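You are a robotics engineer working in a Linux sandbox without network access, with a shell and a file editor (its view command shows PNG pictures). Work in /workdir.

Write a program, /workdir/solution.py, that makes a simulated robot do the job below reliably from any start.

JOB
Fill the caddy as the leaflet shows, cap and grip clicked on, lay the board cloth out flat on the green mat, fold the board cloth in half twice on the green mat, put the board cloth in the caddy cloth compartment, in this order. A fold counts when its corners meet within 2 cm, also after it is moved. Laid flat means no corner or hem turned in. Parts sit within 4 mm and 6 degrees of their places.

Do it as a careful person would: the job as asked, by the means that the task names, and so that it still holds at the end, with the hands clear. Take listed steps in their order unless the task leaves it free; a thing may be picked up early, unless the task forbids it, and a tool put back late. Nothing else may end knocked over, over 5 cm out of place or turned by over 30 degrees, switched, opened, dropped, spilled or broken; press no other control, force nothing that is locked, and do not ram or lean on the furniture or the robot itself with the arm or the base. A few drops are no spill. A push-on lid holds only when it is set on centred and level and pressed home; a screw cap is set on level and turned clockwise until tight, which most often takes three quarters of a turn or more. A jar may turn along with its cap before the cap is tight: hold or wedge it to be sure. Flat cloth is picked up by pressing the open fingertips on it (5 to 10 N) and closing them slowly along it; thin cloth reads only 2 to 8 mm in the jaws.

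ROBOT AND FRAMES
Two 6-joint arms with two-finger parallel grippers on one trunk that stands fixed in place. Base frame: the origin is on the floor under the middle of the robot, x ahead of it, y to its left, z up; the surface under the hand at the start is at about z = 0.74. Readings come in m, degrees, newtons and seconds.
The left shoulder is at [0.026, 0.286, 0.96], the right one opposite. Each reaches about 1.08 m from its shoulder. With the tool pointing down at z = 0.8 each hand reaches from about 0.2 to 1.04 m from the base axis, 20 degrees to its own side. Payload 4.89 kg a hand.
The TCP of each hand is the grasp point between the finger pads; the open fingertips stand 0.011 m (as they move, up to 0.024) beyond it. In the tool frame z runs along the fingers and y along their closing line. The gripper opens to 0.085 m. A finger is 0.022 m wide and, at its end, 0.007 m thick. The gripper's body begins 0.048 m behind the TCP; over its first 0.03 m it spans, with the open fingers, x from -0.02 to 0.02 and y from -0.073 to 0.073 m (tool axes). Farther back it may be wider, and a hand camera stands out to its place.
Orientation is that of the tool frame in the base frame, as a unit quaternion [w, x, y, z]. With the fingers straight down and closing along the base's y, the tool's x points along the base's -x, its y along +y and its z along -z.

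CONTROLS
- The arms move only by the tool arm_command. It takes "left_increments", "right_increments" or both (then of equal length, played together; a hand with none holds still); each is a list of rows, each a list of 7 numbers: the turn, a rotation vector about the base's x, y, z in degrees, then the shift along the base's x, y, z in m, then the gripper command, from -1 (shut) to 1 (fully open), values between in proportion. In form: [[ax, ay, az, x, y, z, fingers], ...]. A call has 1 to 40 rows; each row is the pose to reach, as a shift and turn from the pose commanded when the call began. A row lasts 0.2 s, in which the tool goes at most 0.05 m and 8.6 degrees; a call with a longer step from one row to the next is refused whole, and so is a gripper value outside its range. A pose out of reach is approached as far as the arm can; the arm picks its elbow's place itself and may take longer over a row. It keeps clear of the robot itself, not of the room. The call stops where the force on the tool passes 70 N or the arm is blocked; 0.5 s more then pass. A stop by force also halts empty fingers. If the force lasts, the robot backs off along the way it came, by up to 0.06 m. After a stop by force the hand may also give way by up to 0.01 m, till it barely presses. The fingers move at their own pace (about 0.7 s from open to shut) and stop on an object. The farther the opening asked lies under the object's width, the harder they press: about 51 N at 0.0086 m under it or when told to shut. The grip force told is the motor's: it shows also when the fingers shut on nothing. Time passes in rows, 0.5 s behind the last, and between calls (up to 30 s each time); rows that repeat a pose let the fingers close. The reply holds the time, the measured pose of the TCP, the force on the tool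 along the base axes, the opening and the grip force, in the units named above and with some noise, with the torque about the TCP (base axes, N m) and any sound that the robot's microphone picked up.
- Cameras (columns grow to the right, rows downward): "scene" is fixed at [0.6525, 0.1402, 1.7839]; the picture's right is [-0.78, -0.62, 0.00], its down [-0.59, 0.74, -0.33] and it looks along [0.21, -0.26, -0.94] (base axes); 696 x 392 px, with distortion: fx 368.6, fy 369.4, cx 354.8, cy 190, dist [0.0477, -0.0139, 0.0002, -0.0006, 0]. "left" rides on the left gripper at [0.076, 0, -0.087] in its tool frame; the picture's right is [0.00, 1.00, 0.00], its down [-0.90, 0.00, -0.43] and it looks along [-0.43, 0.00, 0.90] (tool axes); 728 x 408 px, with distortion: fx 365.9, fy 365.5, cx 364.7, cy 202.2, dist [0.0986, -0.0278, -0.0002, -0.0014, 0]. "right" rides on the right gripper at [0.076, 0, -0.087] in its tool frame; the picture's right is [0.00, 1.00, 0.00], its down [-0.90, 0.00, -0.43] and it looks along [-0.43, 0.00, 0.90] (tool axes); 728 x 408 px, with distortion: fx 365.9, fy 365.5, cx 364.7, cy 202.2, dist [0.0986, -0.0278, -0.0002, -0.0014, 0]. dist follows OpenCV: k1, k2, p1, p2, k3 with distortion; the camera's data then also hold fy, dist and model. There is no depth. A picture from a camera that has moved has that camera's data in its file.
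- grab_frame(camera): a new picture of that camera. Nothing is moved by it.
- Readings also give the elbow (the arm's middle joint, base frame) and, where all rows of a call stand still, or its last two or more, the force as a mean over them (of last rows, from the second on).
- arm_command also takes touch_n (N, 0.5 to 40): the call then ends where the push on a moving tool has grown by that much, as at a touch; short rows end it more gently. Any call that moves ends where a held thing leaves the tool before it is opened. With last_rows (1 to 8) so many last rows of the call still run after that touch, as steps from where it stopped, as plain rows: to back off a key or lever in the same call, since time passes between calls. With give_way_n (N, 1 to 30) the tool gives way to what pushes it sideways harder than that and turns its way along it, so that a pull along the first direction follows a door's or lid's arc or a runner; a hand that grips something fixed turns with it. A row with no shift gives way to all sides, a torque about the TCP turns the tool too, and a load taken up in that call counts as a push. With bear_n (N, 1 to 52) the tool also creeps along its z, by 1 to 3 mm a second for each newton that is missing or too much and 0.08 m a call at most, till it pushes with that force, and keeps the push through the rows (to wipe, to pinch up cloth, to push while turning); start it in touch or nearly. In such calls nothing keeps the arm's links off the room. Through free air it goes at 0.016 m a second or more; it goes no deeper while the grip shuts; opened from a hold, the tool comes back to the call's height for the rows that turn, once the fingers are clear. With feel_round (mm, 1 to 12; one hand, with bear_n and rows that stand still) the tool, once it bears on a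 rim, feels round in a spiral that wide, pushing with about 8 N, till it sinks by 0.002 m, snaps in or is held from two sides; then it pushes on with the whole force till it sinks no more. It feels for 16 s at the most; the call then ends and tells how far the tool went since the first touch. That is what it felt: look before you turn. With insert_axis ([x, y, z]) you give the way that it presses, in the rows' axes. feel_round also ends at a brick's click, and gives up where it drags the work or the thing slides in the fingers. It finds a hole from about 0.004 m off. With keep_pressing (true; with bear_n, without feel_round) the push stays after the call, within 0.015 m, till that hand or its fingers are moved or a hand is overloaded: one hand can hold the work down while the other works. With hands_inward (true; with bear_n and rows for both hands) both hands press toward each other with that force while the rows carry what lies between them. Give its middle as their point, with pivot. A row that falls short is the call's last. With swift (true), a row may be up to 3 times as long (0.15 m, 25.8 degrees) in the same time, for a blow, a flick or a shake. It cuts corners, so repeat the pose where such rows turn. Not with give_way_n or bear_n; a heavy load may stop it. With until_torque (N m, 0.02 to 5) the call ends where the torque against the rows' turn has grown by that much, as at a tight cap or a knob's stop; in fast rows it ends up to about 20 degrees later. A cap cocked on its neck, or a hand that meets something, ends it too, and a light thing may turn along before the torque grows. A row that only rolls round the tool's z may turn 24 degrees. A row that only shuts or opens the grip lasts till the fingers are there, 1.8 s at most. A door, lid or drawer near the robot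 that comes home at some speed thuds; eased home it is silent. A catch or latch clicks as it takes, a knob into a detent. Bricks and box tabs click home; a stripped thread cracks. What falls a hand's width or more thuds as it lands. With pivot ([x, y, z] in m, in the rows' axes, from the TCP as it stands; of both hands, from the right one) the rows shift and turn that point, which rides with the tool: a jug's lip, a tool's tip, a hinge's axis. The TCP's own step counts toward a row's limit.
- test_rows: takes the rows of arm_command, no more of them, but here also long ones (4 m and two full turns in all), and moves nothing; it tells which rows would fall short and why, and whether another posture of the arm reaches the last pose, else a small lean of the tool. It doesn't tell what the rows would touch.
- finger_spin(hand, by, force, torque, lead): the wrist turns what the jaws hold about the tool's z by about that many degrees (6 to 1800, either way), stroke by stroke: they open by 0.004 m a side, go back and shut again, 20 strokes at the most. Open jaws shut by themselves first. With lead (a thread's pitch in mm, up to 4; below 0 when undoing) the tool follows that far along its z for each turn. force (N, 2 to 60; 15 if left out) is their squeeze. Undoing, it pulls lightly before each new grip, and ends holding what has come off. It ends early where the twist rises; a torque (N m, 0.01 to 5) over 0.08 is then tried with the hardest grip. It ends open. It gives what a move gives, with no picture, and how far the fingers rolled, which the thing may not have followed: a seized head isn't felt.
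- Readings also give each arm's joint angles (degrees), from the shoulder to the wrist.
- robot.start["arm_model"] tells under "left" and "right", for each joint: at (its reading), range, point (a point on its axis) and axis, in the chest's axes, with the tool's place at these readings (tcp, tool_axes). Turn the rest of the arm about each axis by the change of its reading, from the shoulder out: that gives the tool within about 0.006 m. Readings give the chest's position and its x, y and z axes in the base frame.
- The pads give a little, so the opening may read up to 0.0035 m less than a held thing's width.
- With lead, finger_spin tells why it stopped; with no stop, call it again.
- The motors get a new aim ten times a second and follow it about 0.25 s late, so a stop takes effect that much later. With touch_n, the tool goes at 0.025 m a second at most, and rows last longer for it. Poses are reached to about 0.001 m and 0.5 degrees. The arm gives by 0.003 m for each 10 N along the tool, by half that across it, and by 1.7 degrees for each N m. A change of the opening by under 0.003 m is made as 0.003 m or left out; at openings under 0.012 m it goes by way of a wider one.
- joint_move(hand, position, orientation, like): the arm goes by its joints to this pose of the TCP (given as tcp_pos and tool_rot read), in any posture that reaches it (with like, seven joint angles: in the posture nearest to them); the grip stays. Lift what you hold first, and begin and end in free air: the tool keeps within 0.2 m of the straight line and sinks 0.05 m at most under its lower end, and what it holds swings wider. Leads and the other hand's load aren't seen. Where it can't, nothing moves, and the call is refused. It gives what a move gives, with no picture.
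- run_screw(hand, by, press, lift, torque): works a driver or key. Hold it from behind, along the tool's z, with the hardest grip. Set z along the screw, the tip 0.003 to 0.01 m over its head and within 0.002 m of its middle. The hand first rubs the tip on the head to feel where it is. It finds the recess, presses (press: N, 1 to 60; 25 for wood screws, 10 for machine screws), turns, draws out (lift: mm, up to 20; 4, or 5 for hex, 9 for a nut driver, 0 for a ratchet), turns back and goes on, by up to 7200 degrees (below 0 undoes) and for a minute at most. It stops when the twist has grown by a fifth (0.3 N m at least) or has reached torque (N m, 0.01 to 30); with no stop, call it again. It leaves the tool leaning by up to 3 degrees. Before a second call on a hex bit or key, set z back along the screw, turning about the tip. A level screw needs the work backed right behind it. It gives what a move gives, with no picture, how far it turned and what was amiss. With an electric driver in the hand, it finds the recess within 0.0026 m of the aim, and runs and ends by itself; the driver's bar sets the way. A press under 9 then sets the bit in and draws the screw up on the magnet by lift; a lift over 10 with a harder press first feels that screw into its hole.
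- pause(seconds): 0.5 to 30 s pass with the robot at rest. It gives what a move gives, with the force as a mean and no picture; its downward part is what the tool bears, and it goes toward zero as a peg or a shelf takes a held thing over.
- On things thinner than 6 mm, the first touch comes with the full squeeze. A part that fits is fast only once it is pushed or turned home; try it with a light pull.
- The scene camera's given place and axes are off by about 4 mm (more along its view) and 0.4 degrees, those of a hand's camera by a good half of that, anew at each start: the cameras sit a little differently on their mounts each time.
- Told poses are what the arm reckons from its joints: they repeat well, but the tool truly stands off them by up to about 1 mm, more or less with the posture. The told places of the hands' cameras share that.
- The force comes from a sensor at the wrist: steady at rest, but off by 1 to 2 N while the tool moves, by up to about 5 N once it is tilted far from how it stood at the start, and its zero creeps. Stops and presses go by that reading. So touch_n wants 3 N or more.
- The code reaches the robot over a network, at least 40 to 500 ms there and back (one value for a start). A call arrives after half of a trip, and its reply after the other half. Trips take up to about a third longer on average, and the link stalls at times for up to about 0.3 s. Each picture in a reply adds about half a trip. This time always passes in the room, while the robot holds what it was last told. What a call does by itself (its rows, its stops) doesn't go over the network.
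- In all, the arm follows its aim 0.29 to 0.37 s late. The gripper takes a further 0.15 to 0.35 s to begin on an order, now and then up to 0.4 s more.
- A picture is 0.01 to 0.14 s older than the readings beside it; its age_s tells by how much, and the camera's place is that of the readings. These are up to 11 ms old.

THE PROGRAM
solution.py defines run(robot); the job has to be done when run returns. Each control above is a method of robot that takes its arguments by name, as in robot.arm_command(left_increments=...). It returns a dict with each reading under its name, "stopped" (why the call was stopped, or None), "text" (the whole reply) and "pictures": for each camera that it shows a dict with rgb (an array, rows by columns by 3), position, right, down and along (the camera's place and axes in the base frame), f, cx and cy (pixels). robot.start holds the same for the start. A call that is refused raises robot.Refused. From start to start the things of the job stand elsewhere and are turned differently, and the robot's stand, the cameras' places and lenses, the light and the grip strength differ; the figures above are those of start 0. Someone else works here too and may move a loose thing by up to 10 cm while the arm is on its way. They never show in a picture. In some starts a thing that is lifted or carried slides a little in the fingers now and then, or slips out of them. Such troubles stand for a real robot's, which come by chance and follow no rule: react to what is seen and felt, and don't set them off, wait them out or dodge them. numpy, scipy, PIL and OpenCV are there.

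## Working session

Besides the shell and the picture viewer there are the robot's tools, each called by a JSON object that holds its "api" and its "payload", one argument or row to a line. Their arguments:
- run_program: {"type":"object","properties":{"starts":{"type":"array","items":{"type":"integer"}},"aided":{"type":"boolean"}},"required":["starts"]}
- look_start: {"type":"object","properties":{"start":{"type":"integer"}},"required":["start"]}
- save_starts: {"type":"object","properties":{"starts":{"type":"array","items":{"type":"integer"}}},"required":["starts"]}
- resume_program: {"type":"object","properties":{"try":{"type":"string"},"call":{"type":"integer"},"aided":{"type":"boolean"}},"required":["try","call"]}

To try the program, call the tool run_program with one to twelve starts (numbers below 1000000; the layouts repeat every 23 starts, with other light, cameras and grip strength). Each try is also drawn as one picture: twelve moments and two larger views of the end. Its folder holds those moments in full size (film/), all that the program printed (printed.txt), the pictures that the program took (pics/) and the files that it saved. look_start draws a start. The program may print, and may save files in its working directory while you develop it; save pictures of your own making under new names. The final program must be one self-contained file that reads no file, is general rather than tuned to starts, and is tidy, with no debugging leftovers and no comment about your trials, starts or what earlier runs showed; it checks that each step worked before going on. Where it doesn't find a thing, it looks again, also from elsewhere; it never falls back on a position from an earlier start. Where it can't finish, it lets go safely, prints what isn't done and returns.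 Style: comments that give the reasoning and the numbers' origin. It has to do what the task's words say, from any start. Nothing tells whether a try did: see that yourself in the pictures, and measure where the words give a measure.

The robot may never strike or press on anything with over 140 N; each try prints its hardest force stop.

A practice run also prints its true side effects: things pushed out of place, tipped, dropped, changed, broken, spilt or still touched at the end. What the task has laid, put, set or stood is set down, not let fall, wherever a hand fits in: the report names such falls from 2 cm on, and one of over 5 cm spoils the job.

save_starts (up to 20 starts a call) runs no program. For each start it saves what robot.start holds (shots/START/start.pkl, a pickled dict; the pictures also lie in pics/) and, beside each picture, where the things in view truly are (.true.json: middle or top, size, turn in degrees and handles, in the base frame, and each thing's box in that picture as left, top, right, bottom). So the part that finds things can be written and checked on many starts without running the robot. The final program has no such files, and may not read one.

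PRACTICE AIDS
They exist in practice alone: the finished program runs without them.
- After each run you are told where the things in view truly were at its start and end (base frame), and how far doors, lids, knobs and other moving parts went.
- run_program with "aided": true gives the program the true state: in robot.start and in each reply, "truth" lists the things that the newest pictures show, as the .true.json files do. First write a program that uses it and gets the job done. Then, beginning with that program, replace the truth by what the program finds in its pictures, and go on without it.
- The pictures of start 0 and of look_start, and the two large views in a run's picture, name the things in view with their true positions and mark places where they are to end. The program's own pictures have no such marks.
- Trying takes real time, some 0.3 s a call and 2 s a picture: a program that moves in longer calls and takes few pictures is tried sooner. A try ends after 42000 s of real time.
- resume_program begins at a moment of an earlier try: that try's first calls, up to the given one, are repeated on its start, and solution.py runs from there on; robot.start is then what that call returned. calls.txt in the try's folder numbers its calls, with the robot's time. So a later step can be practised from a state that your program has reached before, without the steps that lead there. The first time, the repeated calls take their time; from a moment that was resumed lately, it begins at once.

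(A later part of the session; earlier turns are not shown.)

```bash
cd /workdir && cat src/b_things.py src/c_see.py
```

```text
# ---------------------------------------------------------------- the things of the kit
# Sizes were measured in close-ups from the hand camera. Each thing's origin is the middle
# of its foot, with z up.

def ring(radius, z, x=0., y=0., count=32):
    angles = np.arange(count) * 2 * np.pi / count
    return np.stack([x + radius * np.cos(angles), y + radius * np.sin(angles), z + 0 * angles], 1)


def balls_along(xs, ys, zs, radius):
    points = grid(xs, ys, zs)
    return np.c_[points, np.full(len(points), radius)]


class Shape:
    """A part: its convex outline, the balls that stand for it as an obstacle, and its grip."""

    def __init__(self, colour, outline, balls, width, height, length=None, grip_z=None,
                 plain=(), printed=(), foot=-1.):
        self.colour, self.outline, self.balls = colour, outline, balls
        self.width, self.height = width, height
        self.length = length     # boxes only: along their x
        self.grip_z = grip_z     # tall parts only: where the TCP takes them
        self.plain = plain       # round parts only: heights that show the pure colour
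        self.printed = printed   # spans of height where print or a white piece breaks the outline
        self.foot = foot         # seen from above, the outline below this is lost in glare and shadow


def box_shape(colour, height, inset=0.):
    half = np.array([0.0545, 0.0235])
    outline = np.vstack([grid(*np.outer(half - inset, [-1, 1]), [0]),
                         grid(*np.outer(half, [-1, 1]), [0.008, height])])
    balls = balls_along(np.linspace(-0.047, 0.047, 7), [-0.016, 0, 0.016], [0.014], 0.009)
    return Shape(colour, outline, balls, 2 * half[1], height, length=2 * half[0], foot=height - 0.005)


def round_shape(colour, profile, height, **more):
    radius = max(r for r, _ in profile)
    zs = np.arange(height - 0.006, 0, -0.012)
    balls = balls_along([0], [0], zs, radius)
    balls[:, 3] = np.interp(zs, [z for _, z in profile], [r for r, _ in profile])
    outline = np.vstack([ring(r, z) for r, z in profile])
    return Shape(colour, outline, balls, 2 * radius, height, **more)


PENS = ('black pen', 'blue pen', 'red pen', 'green pen')
PEN_BAND = 0.098    # the white ring under a pen's cap
SHAPES = {
    'pad': box_shape('black', 0.014, inset=0.0009),
    'grip': box_shape('yellow', 0.022),
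    'bottle': round_shape('teal', [(0.02, 0.001), (0.02, 0.076), (0.0175, 0.084), (0.0125, 0.089)],
                          0.116, grip_z=0.076, plain=(0.01, 0.07, 0.08),
                          printed=[(0.008, 0.062), (0.086, 1)], foot=0.01),
    'cap': round_shape('teal', [(0.0125, 0), (0.0125, 0.029), (0.0115, 0.03)], 0.03, plain=(0.01, 0.028)),
    **{pen: round_shape(pen.split()[0], [(0.0078, 0), (0.0078, 0.131), (0.0065, 0.134)], 0.134,
                        grip_z=0.121, plain=(0.115, 0.135), printed=[(0.029, 0.104)])
       for pen in PENS},
}
BOTTLE_NECK = np.vstack([ring(0.012, 0.089), ring(0.011, 0.103), ring(0.006, 0.116)])
RACK_FLOOR, RACK_TOP = 0.005, 0.031

# The caddy: a cloth compartment at -y, and at +y a block with the holes.
CADDY_HALF, CADDY_TOP, CADDY_FLOOR = np.array([0.105, 0.156]), 0.036, 0.004
COMPARTMENT = np.array([0., -0.052, CADDY_FLOOR])
RECESS, BOTTLE_HOLE = np.array([-0.0342, 0.0815, 0.031]), np.array([0.074, 0.104, 0.005])
PEN_HOLES = [np.array([-0.082 + 0.036 * k, 0.134, 0.005]) for k in range(4)]
DOTS = [at(hole - [0, 0.0174, 0], CADDY_TOP) for hole in PEN_HOLES]
CADDY_MARKS = [*(ring(0.00865, CADDY_TOP - 0.001, *hole[:2]) for hole in PEN_HOLES),
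               *(ring(0.0043, CADDY_TOP, *dot[:2]) for dot in DOTS),
               ring(0.021, CADDY_TOP - 0.001, *BOTTLE_HOLE[:2])]
MAT_HALF, MAT_Z = np.array([0.183, 0.167]), TABLE + 0.002
CADDY_BALLS = np.vstack([
    balls_along([-0.102, 0.102], np.arange(-0.153, 0.05, 0.017), [0.026], 0.006),
    balls_along(np.linspace(-0.102, 0.102, 13), [-0.153], [0.026], 0.006),
    balls_along(np.linspace(-0.095, 0.095, 10), np.linspace(0.057, 0.146, 5), [0.024], 0.012)])


class Thing:
    def __init__(self, name, p, R=None, sunk=-1., contents=()):
        self.name, self.p = name, np.array(p, float)
        self.R = np.eye(3) if R is None else R
        self.shape = SHAPES.get(name)
        self.sunk = sunk            # up to this height it is out of sight in a hole
        self.contents = contents    # the things that it carries, in its own frame
        self.match = self.views = 0

    def rated(self, match, views):
        self.match, self.views = match, views
        return self

    @property
    def yaw(self):
        return bearing(self.R[:, 0])

    @property
    def upright(self):
        return self.R[2, 2] > 0.95

    @property
    def across(self):
        """The level axis at right angles to its length."""
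        return unit(np.cross(UP, self.R[:, 0 if self.shape.length else 2]))

    @property
    def middle(self):
        return self.place([0, 0, self.shape.height / 2] if self.shape else [0, 0, 0])

    def place(self, local):
        """Points of the thing's own frame in the base frame."""
        return self.p + np.asarray(local, float) @ self.R.T

    def posed(self, p, R):
        return Thing(self.name, p, R, self.sunk, self.contents)

    def out_of(self, p, R):
        """This thing, given in the frame (p, R), in the base frame."""
        return self.posed(p + R @ self.p, R @ self.R)

    def into(self, p, R):
        return self.posed(R.T @ (self.p - p), R.T @ self.R)

    def carried(self):
        return [thing.out_of(self.p, self.R) for thing in self.contents]

    def moved(self, by):
        """The same thing, shifted by[:3] and turned by[3:] about its middle."""
        swing, middle = turn(by[3:]), self.middle
        return self.posed(middle + by[:3] + swing @ (self.p - middle), swing @ self.R)

    def pieces(self):
        """The convex pieces by which it is known in a picture, with their colours."""
        if self.name == 'caddy':
            return [(mark, 'mark') for mark in CADDY_MARKS]
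        if self.name == 'mat':
            return [(grid(*np.outer(MAT_HALF, [-1, 1]), [0]), 'mat')]
        return [(self.shape.outline, self.shape.colour)]

    def hides(self, other, eye):
        return (self.shape is not None and self.name != other.name
                and (other.shape is None or norm(self.middle - eye) < norm(other.middle - eye)))

    def balls(self):
        local = CADDY_BALLS if self.name == 'caddy' else self.shape.balls
        return np.c_[self.place(local[:, :3]), local[:, 3]]


def room_between(balls, others):
    if not len(others):
        return 1.
    return (norm(balls[:, None, :3] - others[:, :3]) - balls[:, None, 3] - others[:, 3]).min()
# ---------------------------------------------------------------- pictures

def looks(colour, rgb):
    """Which pixels have this colour. They are scaled so that the bare table reads 1, 1, 1.

    On that scale the grip reads 1.1, 0.87, 0.24, the cloth 0.88, 0.46, 0.21, the bottle
    0.28, 0.69, 0.68, the mat 0.29, 0.46, 0.39, the caddy 0.72, 0.75, 0.8 and the pad 0.3.
    """
    total = rgb.sum(-1) + 0.05
    r, g, b = (rgb[..., k] / total for k in range(3))
    return {
        'yellow': lambda: (g - b > 0.15) & (g > 0.66 * r) & (r > g),
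        'orange': lambda: (r - g > 0.12) & (g - b > 0.03) & (g < 0.68 * r),
        'red': lambda: (r - g > 0.2) & (g - b < 0.06),
        'green': lambda: (g - b > 0.13) & (g - r > 0.15),
        'blue': lambda: b - np.maximum(r, g) > 0.12,
        'teal': lambda: (b - r > 0.145) & (g - r > 0.13) & (b - g < 0.08),
        'mat': lambda: (g - r > 0.07) & (b - r < 0.16) & (g - b > 0.02) & (g - b < 0.15),
        'black': lambda: (total < 1.55) & (abs(g - r) < 0.06) & (abs(b - g) < 0.06),
        'ink': lambda: total < 1.9,
        'grey': lambda: (total > 1.2) & (b - r > 0.018) & (b - r < 0.08) & (abs(2 * g - r - b) < 0.04),
    }[colour]()


def tint(colour, rgb):
    """How much of the colour there is: 0 for any grey, about 1 for the thing that has it."""
    r, g, b = np.moveaxis(rgb, -1, 0) / (rgb.sum(-1) + 0.05)
    return {'yellow': (np.minimum(r, g) - b) / 0.23, 'teal': (np.minimum(g, b) - r) / 0.2,
            'red': (r - np.maximum(g, b)) / 0.45, 'green': (g - np.maximum(r, b)) / 0.2,
            'blue': (b - np.maximum(r, g)) / 0.35, 'mat': (g - r) / 0.16}[colour]


def border(colour, inside, outside):
    """Whether a step from one colour to the next can be the border of a thing of that colour."""
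    if colour == 'mark':    # a hole or a dot, in the caddy's plain top
        return (inside.min(-1) < 0.8 * outside.min(-1)) & (outside.min(-1) > 0.7 * outside.max(-1))
    if colour == 'black':   # also against the mat, and against the caddy's shaded walls
        return (looks('ink', inside) & (inside.min(-1) > 0.7 * inside.max(-1))
                & ((outside.sum(-1) > 1.3 * inside.sum(-1)) | looks('mat', outside)))
    # Glossy sides, seen at a glance, keep only a third of their colour.
    return (tint(colour, inside) > 0.27) & (tint(colour, outside) < 0.55 * tint(colour, inside))


class Picture:
    """A camera's picture. `mount` is that camera's error: three shifts, three turns."""

    def __init__(self, data, mount, hand=None):
        self.data, self.mount = data, mount
        self.axes = np.stack([data['right'], data['down'], data['along']], 1)
        rgb = cv2.GaussianBlur(data['rgb'].astype(np.float32), (0, 0), 0.7)
        plain = rgb[rgb.min(2) > 0.7 * rgb.max(2)]
        level = plain.sum(1)
        low, high = np.percentile(level, [65, 92])
        self.rgb = rgb / np.median(plain[(level >= low) & (level <= high)], 0)
        self.size = np.array(rgb.shape[1::-1])
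        self.free = np.ones(rgb.shape[:2], np.uint8)    # not covered by the hand's own fingers
        if hand:
            p, R, gap = hand
            for side in (-1, 1):
                pad = grid([-0.012, 0.012], [gap / 2 - 0.001, gap / 2 + 0.009], [tip(gap) + 0.001, -0.02])
                link = np.vstack([grid([-0.013, 0.013], [gap / 2 - 0.001, gap / 2 + 0.019], [tip(gap) - 0.022]),
                                  grid([-0.021, 0.021], [gap / 2 - 0.008, gap / 2 + 0.02], [tip(gap) - 0.04]),
                                  grid([-0.021, 0.021], [gap / 2 - 0.02, 0.075], [-0.06])])
                for points in (pad, link):
                    self.cover(self.free, p + points * [1, side, 1] @ R.T)

    @property
    def eye(self):
        return self.data['position'] + self.axes @ self.mount[:3]

    def rays(self, X, nudge=0):
        """Points in the camera's own frame."""
        mount = self.mount + nudge
        return ((X - self.data['position']) @ self.axes - mount[:3]) @ turn(mount[3:])

    def project(self, X, nudge=0):
        d = self.rays(np.asarray(X, float), nudge)
        x, y = (d[..., k] / np.maximum(d[..., 2], 1e-3) for k in (0, 1))
        k1, k2, p1, p2, _ = self.data['dist']
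        r2 = np.minimum(x * x + y * y, 2.)    # the lens's formula turns back outside the picture
        k = 1 + r2 * (k1 + r2 * k2)
        u = x * k + 2 * p1 * x * y + p2 * (r2 + 2 * np.minimum(x * x, 2))
        v = y * k + 2 * p2 * x * y + p1 * (r2 + 2 * np.minimum(y * y, 2))
        return np.stack([self.data['f'] * u + self.data['cx'],
                         self.data['fy'] * v + self.data['cy']], -1).clip(-3000, 3000)

    def cover(self, mask, X):
        cv2.fillConvexPoly(mask, cv2.convexHull(self.project(X).round().astype(np.int32)), 0)

    def sample(self, uv, image=None):
        uv = uv.astype(np.float32)
        return cv2.remap(self.rgb if image is None else image, uv[..., 0], uv[..., 1], cv2.INTER_LINEAR)

    def outline(self, thing, points, colour, reach, free):
        """Points of a convex piece's outline, their normals, and how far off the picture has them."""
        d = self.rays(thing.place(points))
        if d[:, 2].min() < 0.02:
            return None
        flat = self.data['f'] * d[:, :2] / d[:, 2:]
        a = cv2.convexHull(flat.astype(np.float32), returnPoints=False)[:, 0]
        b = np.roll(a, -1)
        ends = np.cumsum(norm(flat[b] - flat[a]))
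        along = np.arange(0.5, ends[-1], 3.)
        k = np.searchsorted(ends, along)
        share = 1 - (ends[k] - along) / norm(flat[b] - flat[a])[k]
        local = points[a[k]] + share[:, None] * (points[b[k]] - points[a[k]])
        normal = unit(flat[b] - flat[a])[k] @ [[0, -1], [1, 0]]
        uv = self.project(thing.place(local))
        shown = self.sample(uv[:, None] + normal[:, None] * [[-3], [3]], free).min(1) > 0
        clear = local[:, 2] >= max(thing.sunk, thing.shape.foot if thing.shape and thing.R[2, 2] > 0.99 else -1)
        for low, high in thing.shape.printed if thing.shape else ():
            clear &= (local[:, 2] < low) | (local[:, 2] > high)
        shown &= clear
        if not shown.any():
            return None
        local, normal, uv = local[shown], normal[shown], uv[shown]
        t = np.arange(-reach - 2, reach + 2.1, 0.5)
        rgb = self.sample(uv[:, None] + normal[:, None] * t[:, None])
        step = norm(rgb[:, 6:-2] - rgb[:, 2:-6])
        t = t[4:-4]
        score = step * border(colour, rgb[:, :-8], rgb[:, 8:]) * np.exp(-0.5 * (t / reach) ** 2)
        # The edge lies at the middle of the steepest stretch.
        near = abs(t - t[score.argmax(1)][:, None]) < 1.6
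        weight = near * np.maximum(step - 0.5 * (step * near).max(1, keepdims=True), 0) + 1e-9
        offset = (weight * t).sum(1) / weight.sum(1)
        found = score.max(1) > 0.015
        if colour == 'black':   # a line of shadow is dark as well, but only for a pixel or two
            found &= border(colour, *self.sample(uv[:, None] + normal[:, None] * (offset[:, None] + [-6, 2])[..., None]).swapaxes(0, 1))
        return local, normal, np.where(found, offset, np.nan), shown.sum() / clear.sum()


# How far a fit may move a thing from its first guess: three shifts, three turns.
STANDING = (0.05, 0.05, 1e-5, 0.005, 0.005, 20)
LYING = (0.05, 0.05, 0.003, 0.5, 0.5, 20)           # on the table, the mat or the caddy's floor
ANY_WAY = (0.05, 0.05, 0.02, 20, 20, 20)
IN_HAND = (0.0003, 0.0003, 0.01, 0.2, 0.2, 0.2)     # what slides, slides down


def fit(thing, pictures, freedom, others=(), reaches=(8, 5, 3, 2.5), calibrate=False):
    """Move a thing until its outline lies on the pictures' edges.

    `others` may hide it. With `calibrate` the camera's mount is fitted too. The result has
    `match`, the share of its outline in view that lies on an edge, and `views`, the sum over
    the pictures and its pieces of the share that is in view.
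    """
    frees = []
    for picture in pictures:
        frees.append(picture.free.copy())
        for other in [*others, *thing.carried()]:
            if other.hides(thing, picture.eye):
                picture.cover(frees[-1], other.place(other.shape.outline))
        for bottle in (other for other in [thing, *others] if other.name == 'bottle'):
            picture.cover(frees[-1], bottle.place(BOTTLE_NECK))
    # The mounts are off by some 2.5 mm and 0.25 degrees.
    sigma = np.array([*freedom, *([0.003] * 3 + [0.3] * 3 if calibrate else [])])
    nudges = np.diag(np.tile([1e-4] * 3 + [0.05] * 3, len(sigma) // 6))
    total = np.zeros(len(sigma))
    for reach in reaches:
        slopes, offsets, views = [], [], []
        for picture, free in zip(pictures, frees):
            found = [picture.outline(thing, points, colour, reach, free) for points, colour in thing.pieces()]
            found = [f for f in found if f is not None]
            if found:
                local, normal, offset = (np.concatenate([f[k] for f in found]) for k in range(3))
                uv = picture.project(thing.place(local))
                slopes.append(np.stack([
                    ((picture.project(thing.moved(n[:6]).place(local), n[6:] if calibrate else 0) - uv)
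                     * normal).sum(1) / n.sum() for n in nudges], 1))
                offsets.append(offset)
                views.append(sum(f[3] for f in found))
        if not offsets:
            return thing.rated(0, 0)
        J, r = np.vstack(slopes), np.concatenate(offsets)
        count, J, r = len(r), J[~np.isnan(r)], r[~np.isnan(r)]
        step = np.zeros(len(sigma))
        for scale in np.array([1, 0.5, 0.3, 0.3]) * reach:
            weight = 0.5 / (1 + ((r - J @ step) / scale) ** 2) ** 2
            step = np.linalg.solve(J.T * weight @ J + np.diag(sigma ** -2.),
                                   J.T @ (weight * r) - total / sigma ** 2)
        thing, total = thing.moved(step[:6]), total + step
        if calibrate:
            pictures[0].mount += step[6:]
    # Shadows and the gap round a seated part add some 0.7 mm to the picture's own blur.
    slack = 0.55 * reach + 0.0007 * pictures[-1].data['f'] / norm(thing.p - pictures[-1].eye)
    return thing.rated(np.sum(abs(r - J @ step) < slack) / count, sum(views))


class Plan:
    """A grid over the table, on which pictures are laid as seen from straight above."""

    def __init__(self, low, high, cell):
        self.low, self.cell = np.array(low[:2], float), cell
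        xs, ys = (np.arange(low[k], high[k], cell) for k in (0, 1))
        self.xy = grid(xs, ys).reshape(len(xs), len(ys), 2)

    def where(self, picture, z):
        return picture.project(np.dstack([self.xy, np.full(self.xy.shape[:2], z)]))

    def votes(self, pictures, colour, z):
        """For each cell, the share of the pictures that has the colour at this height."""
        yes, shown = 0, 0
        for picture in pictures:
            uv = self.where(picture, z)
            free = picture.sample(uv, picture.free) > 0
            yes, shown = yes + (looks(colour, picture.sample(uv)) & free), shown + 1. * free
        return (yes / np.maximum(shown, 1)).astype(np.float32)

    def read(self, image, xy):
        """The image's values at these places."""
        index = np.clip(((xy - self.low) / self.cell).round().astype(int), 0, np.array(image.shape) - 1)
        return image[index[..., 0], index[..., 1]]

    def blur(self, image, width):
        return cv2.GaussianBlur(np.float32(image), (0, 0), width / self.cell)

    def disc(self, radius):
        size = 2 * round(radius / self.cell) + 1
        return cv2.getStructuringElement(cv2.MORPH_ELLIPSE, (size, size))

    def peaks(self, score, count, apart):
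        top = (score == cv2.dilate(score, self.disc(apart))) & (score > 0.3 * score.max()) & (score > 0)
        return self.xy[top][np.argsort(-score[top])[:count]]

    def patches(self, mask, least, bridge):
        """The cells of each patch of at least that area, the largest first. Gaps are bridged."""
        mask = cv2.morphologyEx(np.uint8(mask), cv2.MORPH_CLOSE, self.disc(bridge / 2))
        _, labels, stats, _ = cv2.connectedComponentsWithStats(mask)
        areas = stats[1:, cv2.CC_STAT_AREA] * self.cell ** 2
        return [self.xy[labels == k + 1] for k in np.argsort(-areas) if areas[k] >= least]


def rectangle(xy):
    """The middle of the smallest rectangle round these points, and its long side's bearing."""
    corners = cv2.boxPoints(cv2.minAreaRect(xy.astype(np.float32)))
    return corners.mean(0), bearing(max(corners[1:3] - corners[:2], key=norm))
```

```bash
cd /workdir && cat src/c_eyes.py src/z_dbg.py src/t_kit.py src/t_truth.py dev/build.sh
```

```text
# ---------------------------------------------------------------- finding things

PARK = {LEFT: (np.array([0.55, 0.55, 1.02]), tool()), RIGHT: (np.array([0.55, -0.45, 1.02]), tool())}
TABLE_EDGE = 0.585
FOUND = 0.6     # true outlines match to 0.75 or more, wrong ones to 0.5 at the most


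def sight(hand, target, spin, distance):
    """The pose whose camera looks at the target from as nearly above as the arm can reach."""
    away = unit((target - BASE[hand]) * [1, 1, 0])
    for slant in range(0, 51, 5):
        swing = turn(slant * np.cross(away, UP))
        R = swing @ tool(spin, -20)     # the target shows above the fingers
        p = target + distance * swing @ UP - R @ CAMERA
        if in_reach(hand, p, R):
            break
    return p, R


def caddy_guesses(pictures, plan):
    """Its grey gives the caddy within 2 cm; the pattern of holes and dots does the rest."""
    grey = plan.votes(pictures, 'grey', TABLE + CADDY_TOP)
    smooth = plan.blur(grey, 0.002)
    marks = np.array([mark.mean(0)[:2] for mark in CADDY_MARKS])
    between = np.vstack([marks[:8] + [0.018, 0], marks[:4] + [0, 0.016],
                         ring(0.026, 0, *BOTTLE_HOLE[:2], count=8)[:, :2]])
    shifts = np.arange(-0.024, 0.025, 0.003)
    for patch in plan.patches(grey > 0.5, 0.02, 0.025)[:2]:
        middle, along = rectangle(patch)
        for yaw in (along - 90, along + 90):
            poses = grid(shifts, shifts, np.arange(-9, 10, 1.5)) + [*middle, yaw]
            turned = rz(poses[:, 2])[:, :2, :2].transpose(0, 2, 1)
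            score = (plan.read(smooth, poses[:, None, :2] + between @ turned).mean(1)
                     - plan.read(smooth, poses[:, None, :2] + marks @ turned).mean(1))
            for pose in poses[np.argsort(-score)[[0, 5, 20]]]:
                yield Thing('caddy', at(pose, TABLE + 0.001), rz(pose[2]))  # partly on the 2 mm mat


def part_guesses(name, pictures, plan):
    """Rough poses for a part, standing or lying, from where the pictures have its colour."""
    shape = SHAPES[name]
    radius, top = shape.width / 2, shape.outline[:, 2].max()
    if shape.plain:
        # Pictures from different sides agree on the colour only where the part stands.
        votes = np.mean([plan.votes(pictures, shape.colour, TABLE + z) for z in shape.plain], 0)
        for xy in plan.peaks(plan.blur(votes, 0.6 * radius) - plan.blur(votes, 2 * radius), 6, 0.008):
            yield (Thing(name, at(xy, TABLE + RACK_FLOOR), sunk=RACK_TOP - 0.003) if name in PENS
                   else Thing(name, at(xy, TABLE)))
    mask = plan.votes(pictures, shape.colour, TABLE + (top if shape.length else radius)) > 0.5
    if shape.length:    # thin dark walls and shadows must not be taken for a piece of it
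        mask = cv2.morphologyEx(np.uint8(mask), cv2.MORPH_OPEN, plan.disc(0.012))
    for patch in plan.patches(mask, 0.3 * shape.width * (shape.length or top), 0.012)[:5]:
        middle, along = rectangle(patch)
        if shape.length:
            yield Thing(name, at(middle, TABLE), rz(along))
        else:
            for R in rz([along, along + 180]) @ ry(90):
                yield Thing(name, at(middle, TABLE + radius) - R[:, 2] * top / 2, R)


def cap_first(pen, pictures):
    """A fallen pen's outline fits either way round; its white ring tells which."""
    other = pen.posed(pen.place([0, 0, pen.shape.height]), pen.R @ rx(180)).rated(pen.match, pen.views)

    def whiteness(thing):
        band = thing.place(ring(0.003, PEN_BAND, count=6))[None]
        return sum(picture.sample(picture.project(band)).min(-1).min() for picture in pictures)

    return max(pen, other, key=whiteness)


class Eyes:
    """Keeps track of where things are. The kit is seen with the right hand's camera."""

    def __init__(self, arms):
        self.arms = arms
        self.mounts = {camera: np.zeros(6) for camera in (*HANDS, 'scene')}
        self.things = {}    # the caddy and the loose parts
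        self.load = None    # what the right hand holds, in the tool's frame
        self.fixed = np.empty((0, 4))   # balls for the pens' rack and the leaflet
        self.mat = self.dots = None

    def snap(self, camera):
        arms = self.arms
        hand = (*arms.pose(camera), arms.opening(camera)) if camera in HANDS else None
        return Picture(arms.picture(camera), self.mounts[camera], hand)

    def look(self, hand, target, spin, distance):
        self.arms.travel(hand, sight(hand, target, spin, distance))
        return self.snap(hand)

    def around(self, hand, target, distance, spins=(-70, 0, 70), aside=0.):
        """Pictures of a spot from several sides, beginning with the side that is nearest."""
        if posture(hand, *self.arms.pose(hand))[1] * posture(hand, *sight(hand, target, spins[-1], distance))[1] > 0:
            spins = spins[::-1]
        return [self.look(hand, target + at(aside * heading(spin), 0), spin, distance) for spin in spins]

    def everything(self, *skip):
        things = list(self.things.values())
        if 'caddy' in self.things:
            things += self.things['caddy'].carried()
        return [thing for thing in things if thing.name not in skip]

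    def obstacles(self, *skip):
        return np.vstack([self.fixed, *(thing.balls() for thing in self.everything(*skip))])

    def fit(self, thing, pictures, freedom=STANDING, **options):
        others = list(self.things.values()) if thing.name == 'caddy' else self.everything()
        if self.load and len(pictures) == 1:
            others.append(self.load.out_of(*self.arms.pose(RIGHT)))
        return fit(thing, pictures, freedom, others, **options)

    def on_mat(self, p, margin):
        return (abs((p - self.mat.p) @ self.mat.R)[..., :2] < MAT_HALF + margin).all(-1)

    # ---- searching

    def kit_plan(self):
        return Plan([TABLE_EDGE, self.mat.p[1] - 0.9], [1.22, self.mat.p[1] + 0.25], 0.003)

    def sweep(self):
        """Overlapping pictures of the table from the mat's middle to its right end."""
        return [self.look(RIGHT, np.array([0.87, self.mat.p[1] + y, TABLE]), spin, 0.39) for y, spin in
                [(-0.68, 90), (-0.5, 90), (-0.32, 90), (-0.14, 90), (-0.14, -90), (-0.42, -90)]]

    def search(self, name, pictures, plan, also=(), reaches=(10, 6, 3, 2.5)):
        """The pose that explains the pictures best, or None."""
        if name == 'caddy':
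            contents = self.things[name].contents if name in self.things else ()
            guesses = [Thing(name, guess.p, guess.R, contents=contents) for guess in caddy_guesses(pictures, plan)]
        else:
            taken = [thing.balls() for thing in self.everything(name, 'caddy')]
            guesses = [guess for guess in part_guesses(name, pictures, plan)
                       if all(room_between(guess.balls(), balls) > -0.012 for balls in taken)] + [*also]

        def worth(thing):
            return thing.match * min(thing.views / 1.2, 1) ** 0.5

        fits = sorted((self.fit(guess, pictures, STANDING if guess.upright else LYING, reaches=reaches)
                       for guess in guesses), key=worth)
        if fits and name != 'caddy' and worth(fits[-1]) < 0.8:     # it may lean on something
            # On the caddy's wall, that lifts its middle by 0.02 and tips it by 20 degrees.
            leaning = [self.fit(guess.moved(np.array([0, 0, 0.02 * abs(way), *(20 * way * guess.across)])),
                                pictures, ANY_WAY, reaches=(14, 10, 6, 4, 3, 2.5))
                       for guess in fits[-3:] for way in (0, -1, 1)]
            fits += [thing for thing in sorted(leaning, key=worth) if worth(thing) > worth(fits[-1]) + 0.12]
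        dbg('  search', name, ['%.2f/%.1f' % (f.match, f.views) for f in fits[::-1][:4]], fits[-1].p if fits else None, fits[-1].R[2, 2] if fits else None)  #DBG
        if not fits or worth(fits[-1]) < FOUND:
            return None
        best = fits[-1]
        return cap_first(best, pictures) if name in PENS and not best.upright else best

    def find(self, name, also=()):
        """Look for a thing where it was, then all over the kit's side of the table."""
        found = None
        if name in self.things:
            spot = self.things[name].place([0, 0.1, 0] if name == 'caddy' else [0, 0, 0])
            pictures = self.around(RIGHT, at(spot, TABLE + 0.02), 0.36, aside=0.06)
            found = self.search(name, pictures, self.kit_plan(), also)
        found = found or self.search(name, self.sweep(), self.kit_plan(), also)
        if not found:
            raise Trouble(f'the {name} is nowhere to be seen')
        self.things[name] = found
        self.audit(name)  #DBG
        return found

    def check(self, name, picture):
        """Whether the picture has a thing about where it was; if so, its place is brought up to date."""
        before = self.things[name]
        now = self.fit(before, [picture], reaches=(10, 6, 3, 2.5))
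        dbg('  check', name, 'match %.2f views %.2f' % (now.match, now.views), ((now.p - before.p) * 1000).round(1), '%.1f' % wrap(now.yaw - before.yaw))  #DBG
        if now.views < (2.5 if name == 'caddy' else 0.3):
            return True     # too little of it is in view to say otherwise
        if now.match >= FOUND:
            self.things[name] = now
        self.audit(name)  #DBG
        return now.match >= FOUND

    def audit(self, name, thing=None, tag='audit'):  #DBG
        thing = thing or self.things[name]; key = {'caddy': 'caddy', 'pad': 'pad', 'grip': 'grip', 'bottle': 'bottle', 'cap': 'cap'}.get(name, 'pen')  #DBG
        c = thing.place([0, 0, 0.018 if name == 'caddy' else 0.0115 if name == 'pad' else thing.shape.height / 2])  #DBG
        t = min((t for t in self.arms.truth or () if t['name'].endswith(key) and 'centre' in t), key=lambda t: norm(t['centre'] - c), default=None)  #DBG
        if t: e = c - t['centre']; dbg('   ', tag, name, 'err', (e * 1000).round(1), 'tilt', t['tilt'], 'yaw %.1f' % wrap(thing.yaw - t['yaw'], 180) if key in ('caddy', 'pad', 'grip') else '', 'BAD' if norm(e) > 0.003 else '')  #DBG

    # ---- the first look

    def find_mat(self, scene):
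        plan = Plan([TABLE_EDGE, -0.5], [1.2, 0.8], 0.003)
        patches = plan.patches(plan.votes([scene], 'mat', MAT_Z) > 0.5, 0.03, 0.01)
        if not patches:
            raise Trouble('the mat is nowhere to be seen')
        # The caddy may hide much of its right side, so the guess goes by the left and far edges.
        corner = np.percentile(patches[0], 99.5, axis=0)
        self.mat = fit(Thing('mat', at(corner - MAT_HALF, MAT_Z)), [scene], STANDING)

    def find_leaflet(self, scene):
        """Its print gives the line on which the leaflet stands; from there it leans back by 35 degrees."""
        plan = Plan(self.mat.p[:2] + [MAT_HALF[0] + 0.01, -0.7], [1.3, self.mat.p[1] + 0.4], 0.004)
        for thing in self.everything():
            balls = thing.balls()[:, None]
            scene.cover(scene.free, np.vstack(balls[..., :3] + (balls[..., 3:] + 0.015) * ring(1, 0, count=8)))
        ink = plan.votes([scene], 'ink', TABLE)
        for patch in plan.patches(cv2.dilate(ink, plan.disc(0.035)), 0.03, 0.01)[:1]:
            xy = patch[plan.read(ink, patch) > 0]
            # Of the lines that touch the print from in front, the foot is the nearest to its middle.
            R = min(rz(np.arange(-20, 21)), key=lambda R: -np.percentile((xy - xy.mean(0)) @ R[:2, 0], 1))
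            depth, along = (xy @ R[:2, :2]).T
            foot = np.percentile(depth, 1) - 0.015
            span = along[depth < foot + 0.11]
            y, z = grid(np.arange(span.min() - 0.02, span.max() + 0.03, 0.03), np.arange(0.01, 0.27, 0.03)).T
            centres = np.c_[foot + 0.02 + 0.7 * z, y, TABLE + z] @ R.T
            self.fixed = np.vstack([self.fixed, np.c_[centres, np.full(len(z), 0.02)]])

    def read_dots(self, pictures):
        """Which pen goes into which hole."""
        spots = self.things['caddy'].place(DOTS)[None]
        votes = np.array([sum(looks(SHAPES[pen].colour, picture.sample(picture.project(spots)))[0]
                              & (picture.sample(picture.project(spots), picture.free)[0] > 0)
                              for picture in pictures) for pen in PENS])
        self.dots = [PENS[k] for k in linear_sum_assignment(-votes.T)[1]]

    def survey(self):
        self.arms.go(PARK, hold=1)
        scene = self.snap('scene')
        self.find_mat(scene)
        pictures, plan = self.sweep(), self.kit_plan()
        caddy = self.search('caddy', pictures, plan, reaches=(10, 6, 5)) or self.find('caddy')
        # Close-ups of the holes from three sides tell how the camera sits on its mount.
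        pictures += self.around(RIGHT, caddy.place([0, 0.11, CADDY_TOP]), 0.25, (-90, 0, 90))
        self.things['caddy'] = fit(caddy, pictures, STANDING, reaches=(8, 5, 3, 2.5, 2.5), calibrate=True)
        self.read_dots(pictures)
        # Things of a colour of their own come first; they then rule out wrong guesses for the others.
        parts = ('grip', *PENS[1:], 'pad', 'bottle', PENS[0], 'cap')
        for name in parts:
            found = self.search(name, pictures, plan)
            if found:
                self.things[name] = found
        for name in parts:
            self.things[name] = self.fit(self.things[name], pictures) if name in self.things else self.find(name)
        feet = np.array([self.things[pen].p[:2] for pen in PENS])
        middle, along = rectangle(feet)
        reach = norm(feet - middle).max() + 0.009
        rack = [[*(middle + t * heading(along)), TABLE + 0.015, 0.019] for t in np.linspace(-reach, reach, 13)]
        self.fixed = np.array(rack)
        self.find_leaflet(scene)
import pickle, os  #DBG
_LOG = []  #DBG
_N = [0]  #DBG
def dbg(*a, loud=False):  #DBG
    line = ' '.join(('%.4f' % x if isinstance(x, float) else str(x)) for x in a)  #DBG
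    open('log.txt', 'a').write(line + '\n')  #DBG
    if loud: print(line)  #DBG
def keep(arms, pic, camera):  #DBG
    _N[0] += 1; name = 'v%03d_%s' % (_N[0], camera)  #DBG
    cv2.imwrite(name + '.png', pic['rgb'][:, :, ::-1])  #DBG
    pickle.dump(dict({k: v for k, v in pic.items() if k != 'rgb'}, truth=arms.truth, camera=camera, state={k: v for k, v in arms.last.items() if k.startswith(('left', 'right', 'time'))}), open(name + '.pkl', 'wb'))  #DBG
    dbg('  pic', name, arms.last['time'])  #DBG
def run(robot):
    arms = Arms(robot); eyes = Eyes(arms); kit = Kit(arms, eyes)
    try:
        eyes.survey(); kit.fill(); kit.park_caddy()
        print('DONE')
    except Trouble as e:
        print('TROUBLE', e)
    arms.move(RIGHT, PARK[RIGHT])
class TrueEyes:
    NAMES = {'kit caddy': 'caddy', 'eraser pad': 'pad', 'eraser grip': 'grip', 'cleaner bottle': 'bottle', 'spray cap': 'cap'}
    def __init__(s, arms):
        s.arms = arms; s.things = {}; s.dots = list(PENS); s.T = {}
        s.read(arms.robot.start['truth'])
    def read(s, truth):
        pens = [t for t in truth if t['name'] == 'kit pen']
        for t in truth:
            if t['name'] == 'green mat': s.mat = np.array(t['top'])
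            n = s.NAMES.get(t['name'])
            if t['name'] == 'kit pen':
                if not hasattr(s, 'mat'): s.mat = np.array([u for u in truth if u['name'] == 'green mat'][0]['top'])
                k = (s.mat[1] - 0.444 - t['centre'][1]) / 0.046
                if abs(t['centre'][0] - 0.945) < 0.01 and abs(k - round(k)) < 0.2 and 0 <= round(k) < 4: n = ['blue pen', 'green pen', 'black pen', 'red pen'][round(k)]
            if n:
                s.T[n] = t; z = t['foot_top_z'][0] if n != 'caddy' else t['centre'][2] - 0.018
                th = Thing(n, at(t['centre'], z), rz(t['yaw']))
                if n in s.things and norm(s.things[n].p - th.p) > 0.01: dbg('MOVED', n, s.things[n].p, th.p, t['tilt'], loud=s.loud)
                s.things[n] = th
    loud = False
    def survey(s):
        for y, spin in ((-0.6, 90), (-0.33, 90), (-0.06, 90), (-0.33, -90)):
            R = tool(spin, -25.5); s.arms.move(RIGHT, (np.array([0.85, y, 1.13]) - R @ CAMERA, R), hold=1); s.arms.picture(RIGHT); s.read(s.arms.truth)
    def find(s, name):
        s.arms.picture(RIGHT); s.read(s.arms.truth); return s.things[name]
    def on_mat(s, p, margin): return (abs(p[..., :2] - s.mat[:2]) < np.array([0.183, 0.167]) + margin).all(-1)
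    def obstacles(s, *skip):
        B = [t.balls() for n, t in s.things.items() if n not in skip]
        B.append(balls_along([0.945], s.mat[1] - np.arange(0.435, 0.6, 0.013), [TABLE + 0.015], 0.019))
        x0 = max([1.05] + [t.p[0] + 0.03 for n, t in s.things.items() if t.p[1] > s.mat[1] - 0.38])
        for z in np.arange(0.01, 0.27, 0.04): B.append(balls_along([x0 + 0.02 + z * 0.7], s.mat[1] + np.arange(-0.38, 0.06, 0.04), [TABLE + z], 0.02))
        return np.vstack(B)
    def in_hand(s, load):
        s.arms.picture(RIGHT); p, R = s.arms.pose(RIGHT); w = Thing(load.name, p + R @ load.p, R @ load.R); c = w.place([0, 0, (0.023 if load.name == 'pad' else load.shape.height) / 2])
        t = min((t for t in s.arms.truth if 'tilt' in t), key=lambda t: norm(t['centre'] - c), default=None)
        if t: e = R.T @ (t['centre'] - c); dbg('  inhand', load.name, 'tool err', e, 'tilt', t['tilt'], 'gap', s.arms.opening(RIGHT), loud=norm(e) > 0.002 or t['tilt'] > 2)
    def report(s, name, goal):
        s.arms.picture(RIGHT); s.read(s.arms.truth); c = s.things['caddy']
        t = min((t for t in s.arms.truth if 'tilt' in t), key=lambda t: norm(t['centre'] - goal.place([0, 0, goal.shape.height / 2])))
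        dbg('  placed', name, c.R.T @ (t['centre'] - c.p), 'foot', t['foot_top_z'], 'tilt', t['tilt'], 'yaw', wrap(t['yaw'] - c.yaw, 180) if goal.shape.length else '')
        return t
def run(robot):
    arms = Arms(robot); eyes = TrueEyes(arms); kit = Kit(arms, eyes)
    arms.move(LEFT, ([0.55, 0.55, 1.02], tool()))
    eyes.survey(); kit.fill(); kit.park_caddy()
    arms.move(RIGHT, ([0.6, -0.45, 1.02], tool()))
#!/bin/bash
# build.sh files... -> solution.py
cd /workdir/src; for f in "$@"; do cat $f; echo; echo; done > ../solution.py; python3 -m py_compile ../solution.py && wc -l ../solution.py
```

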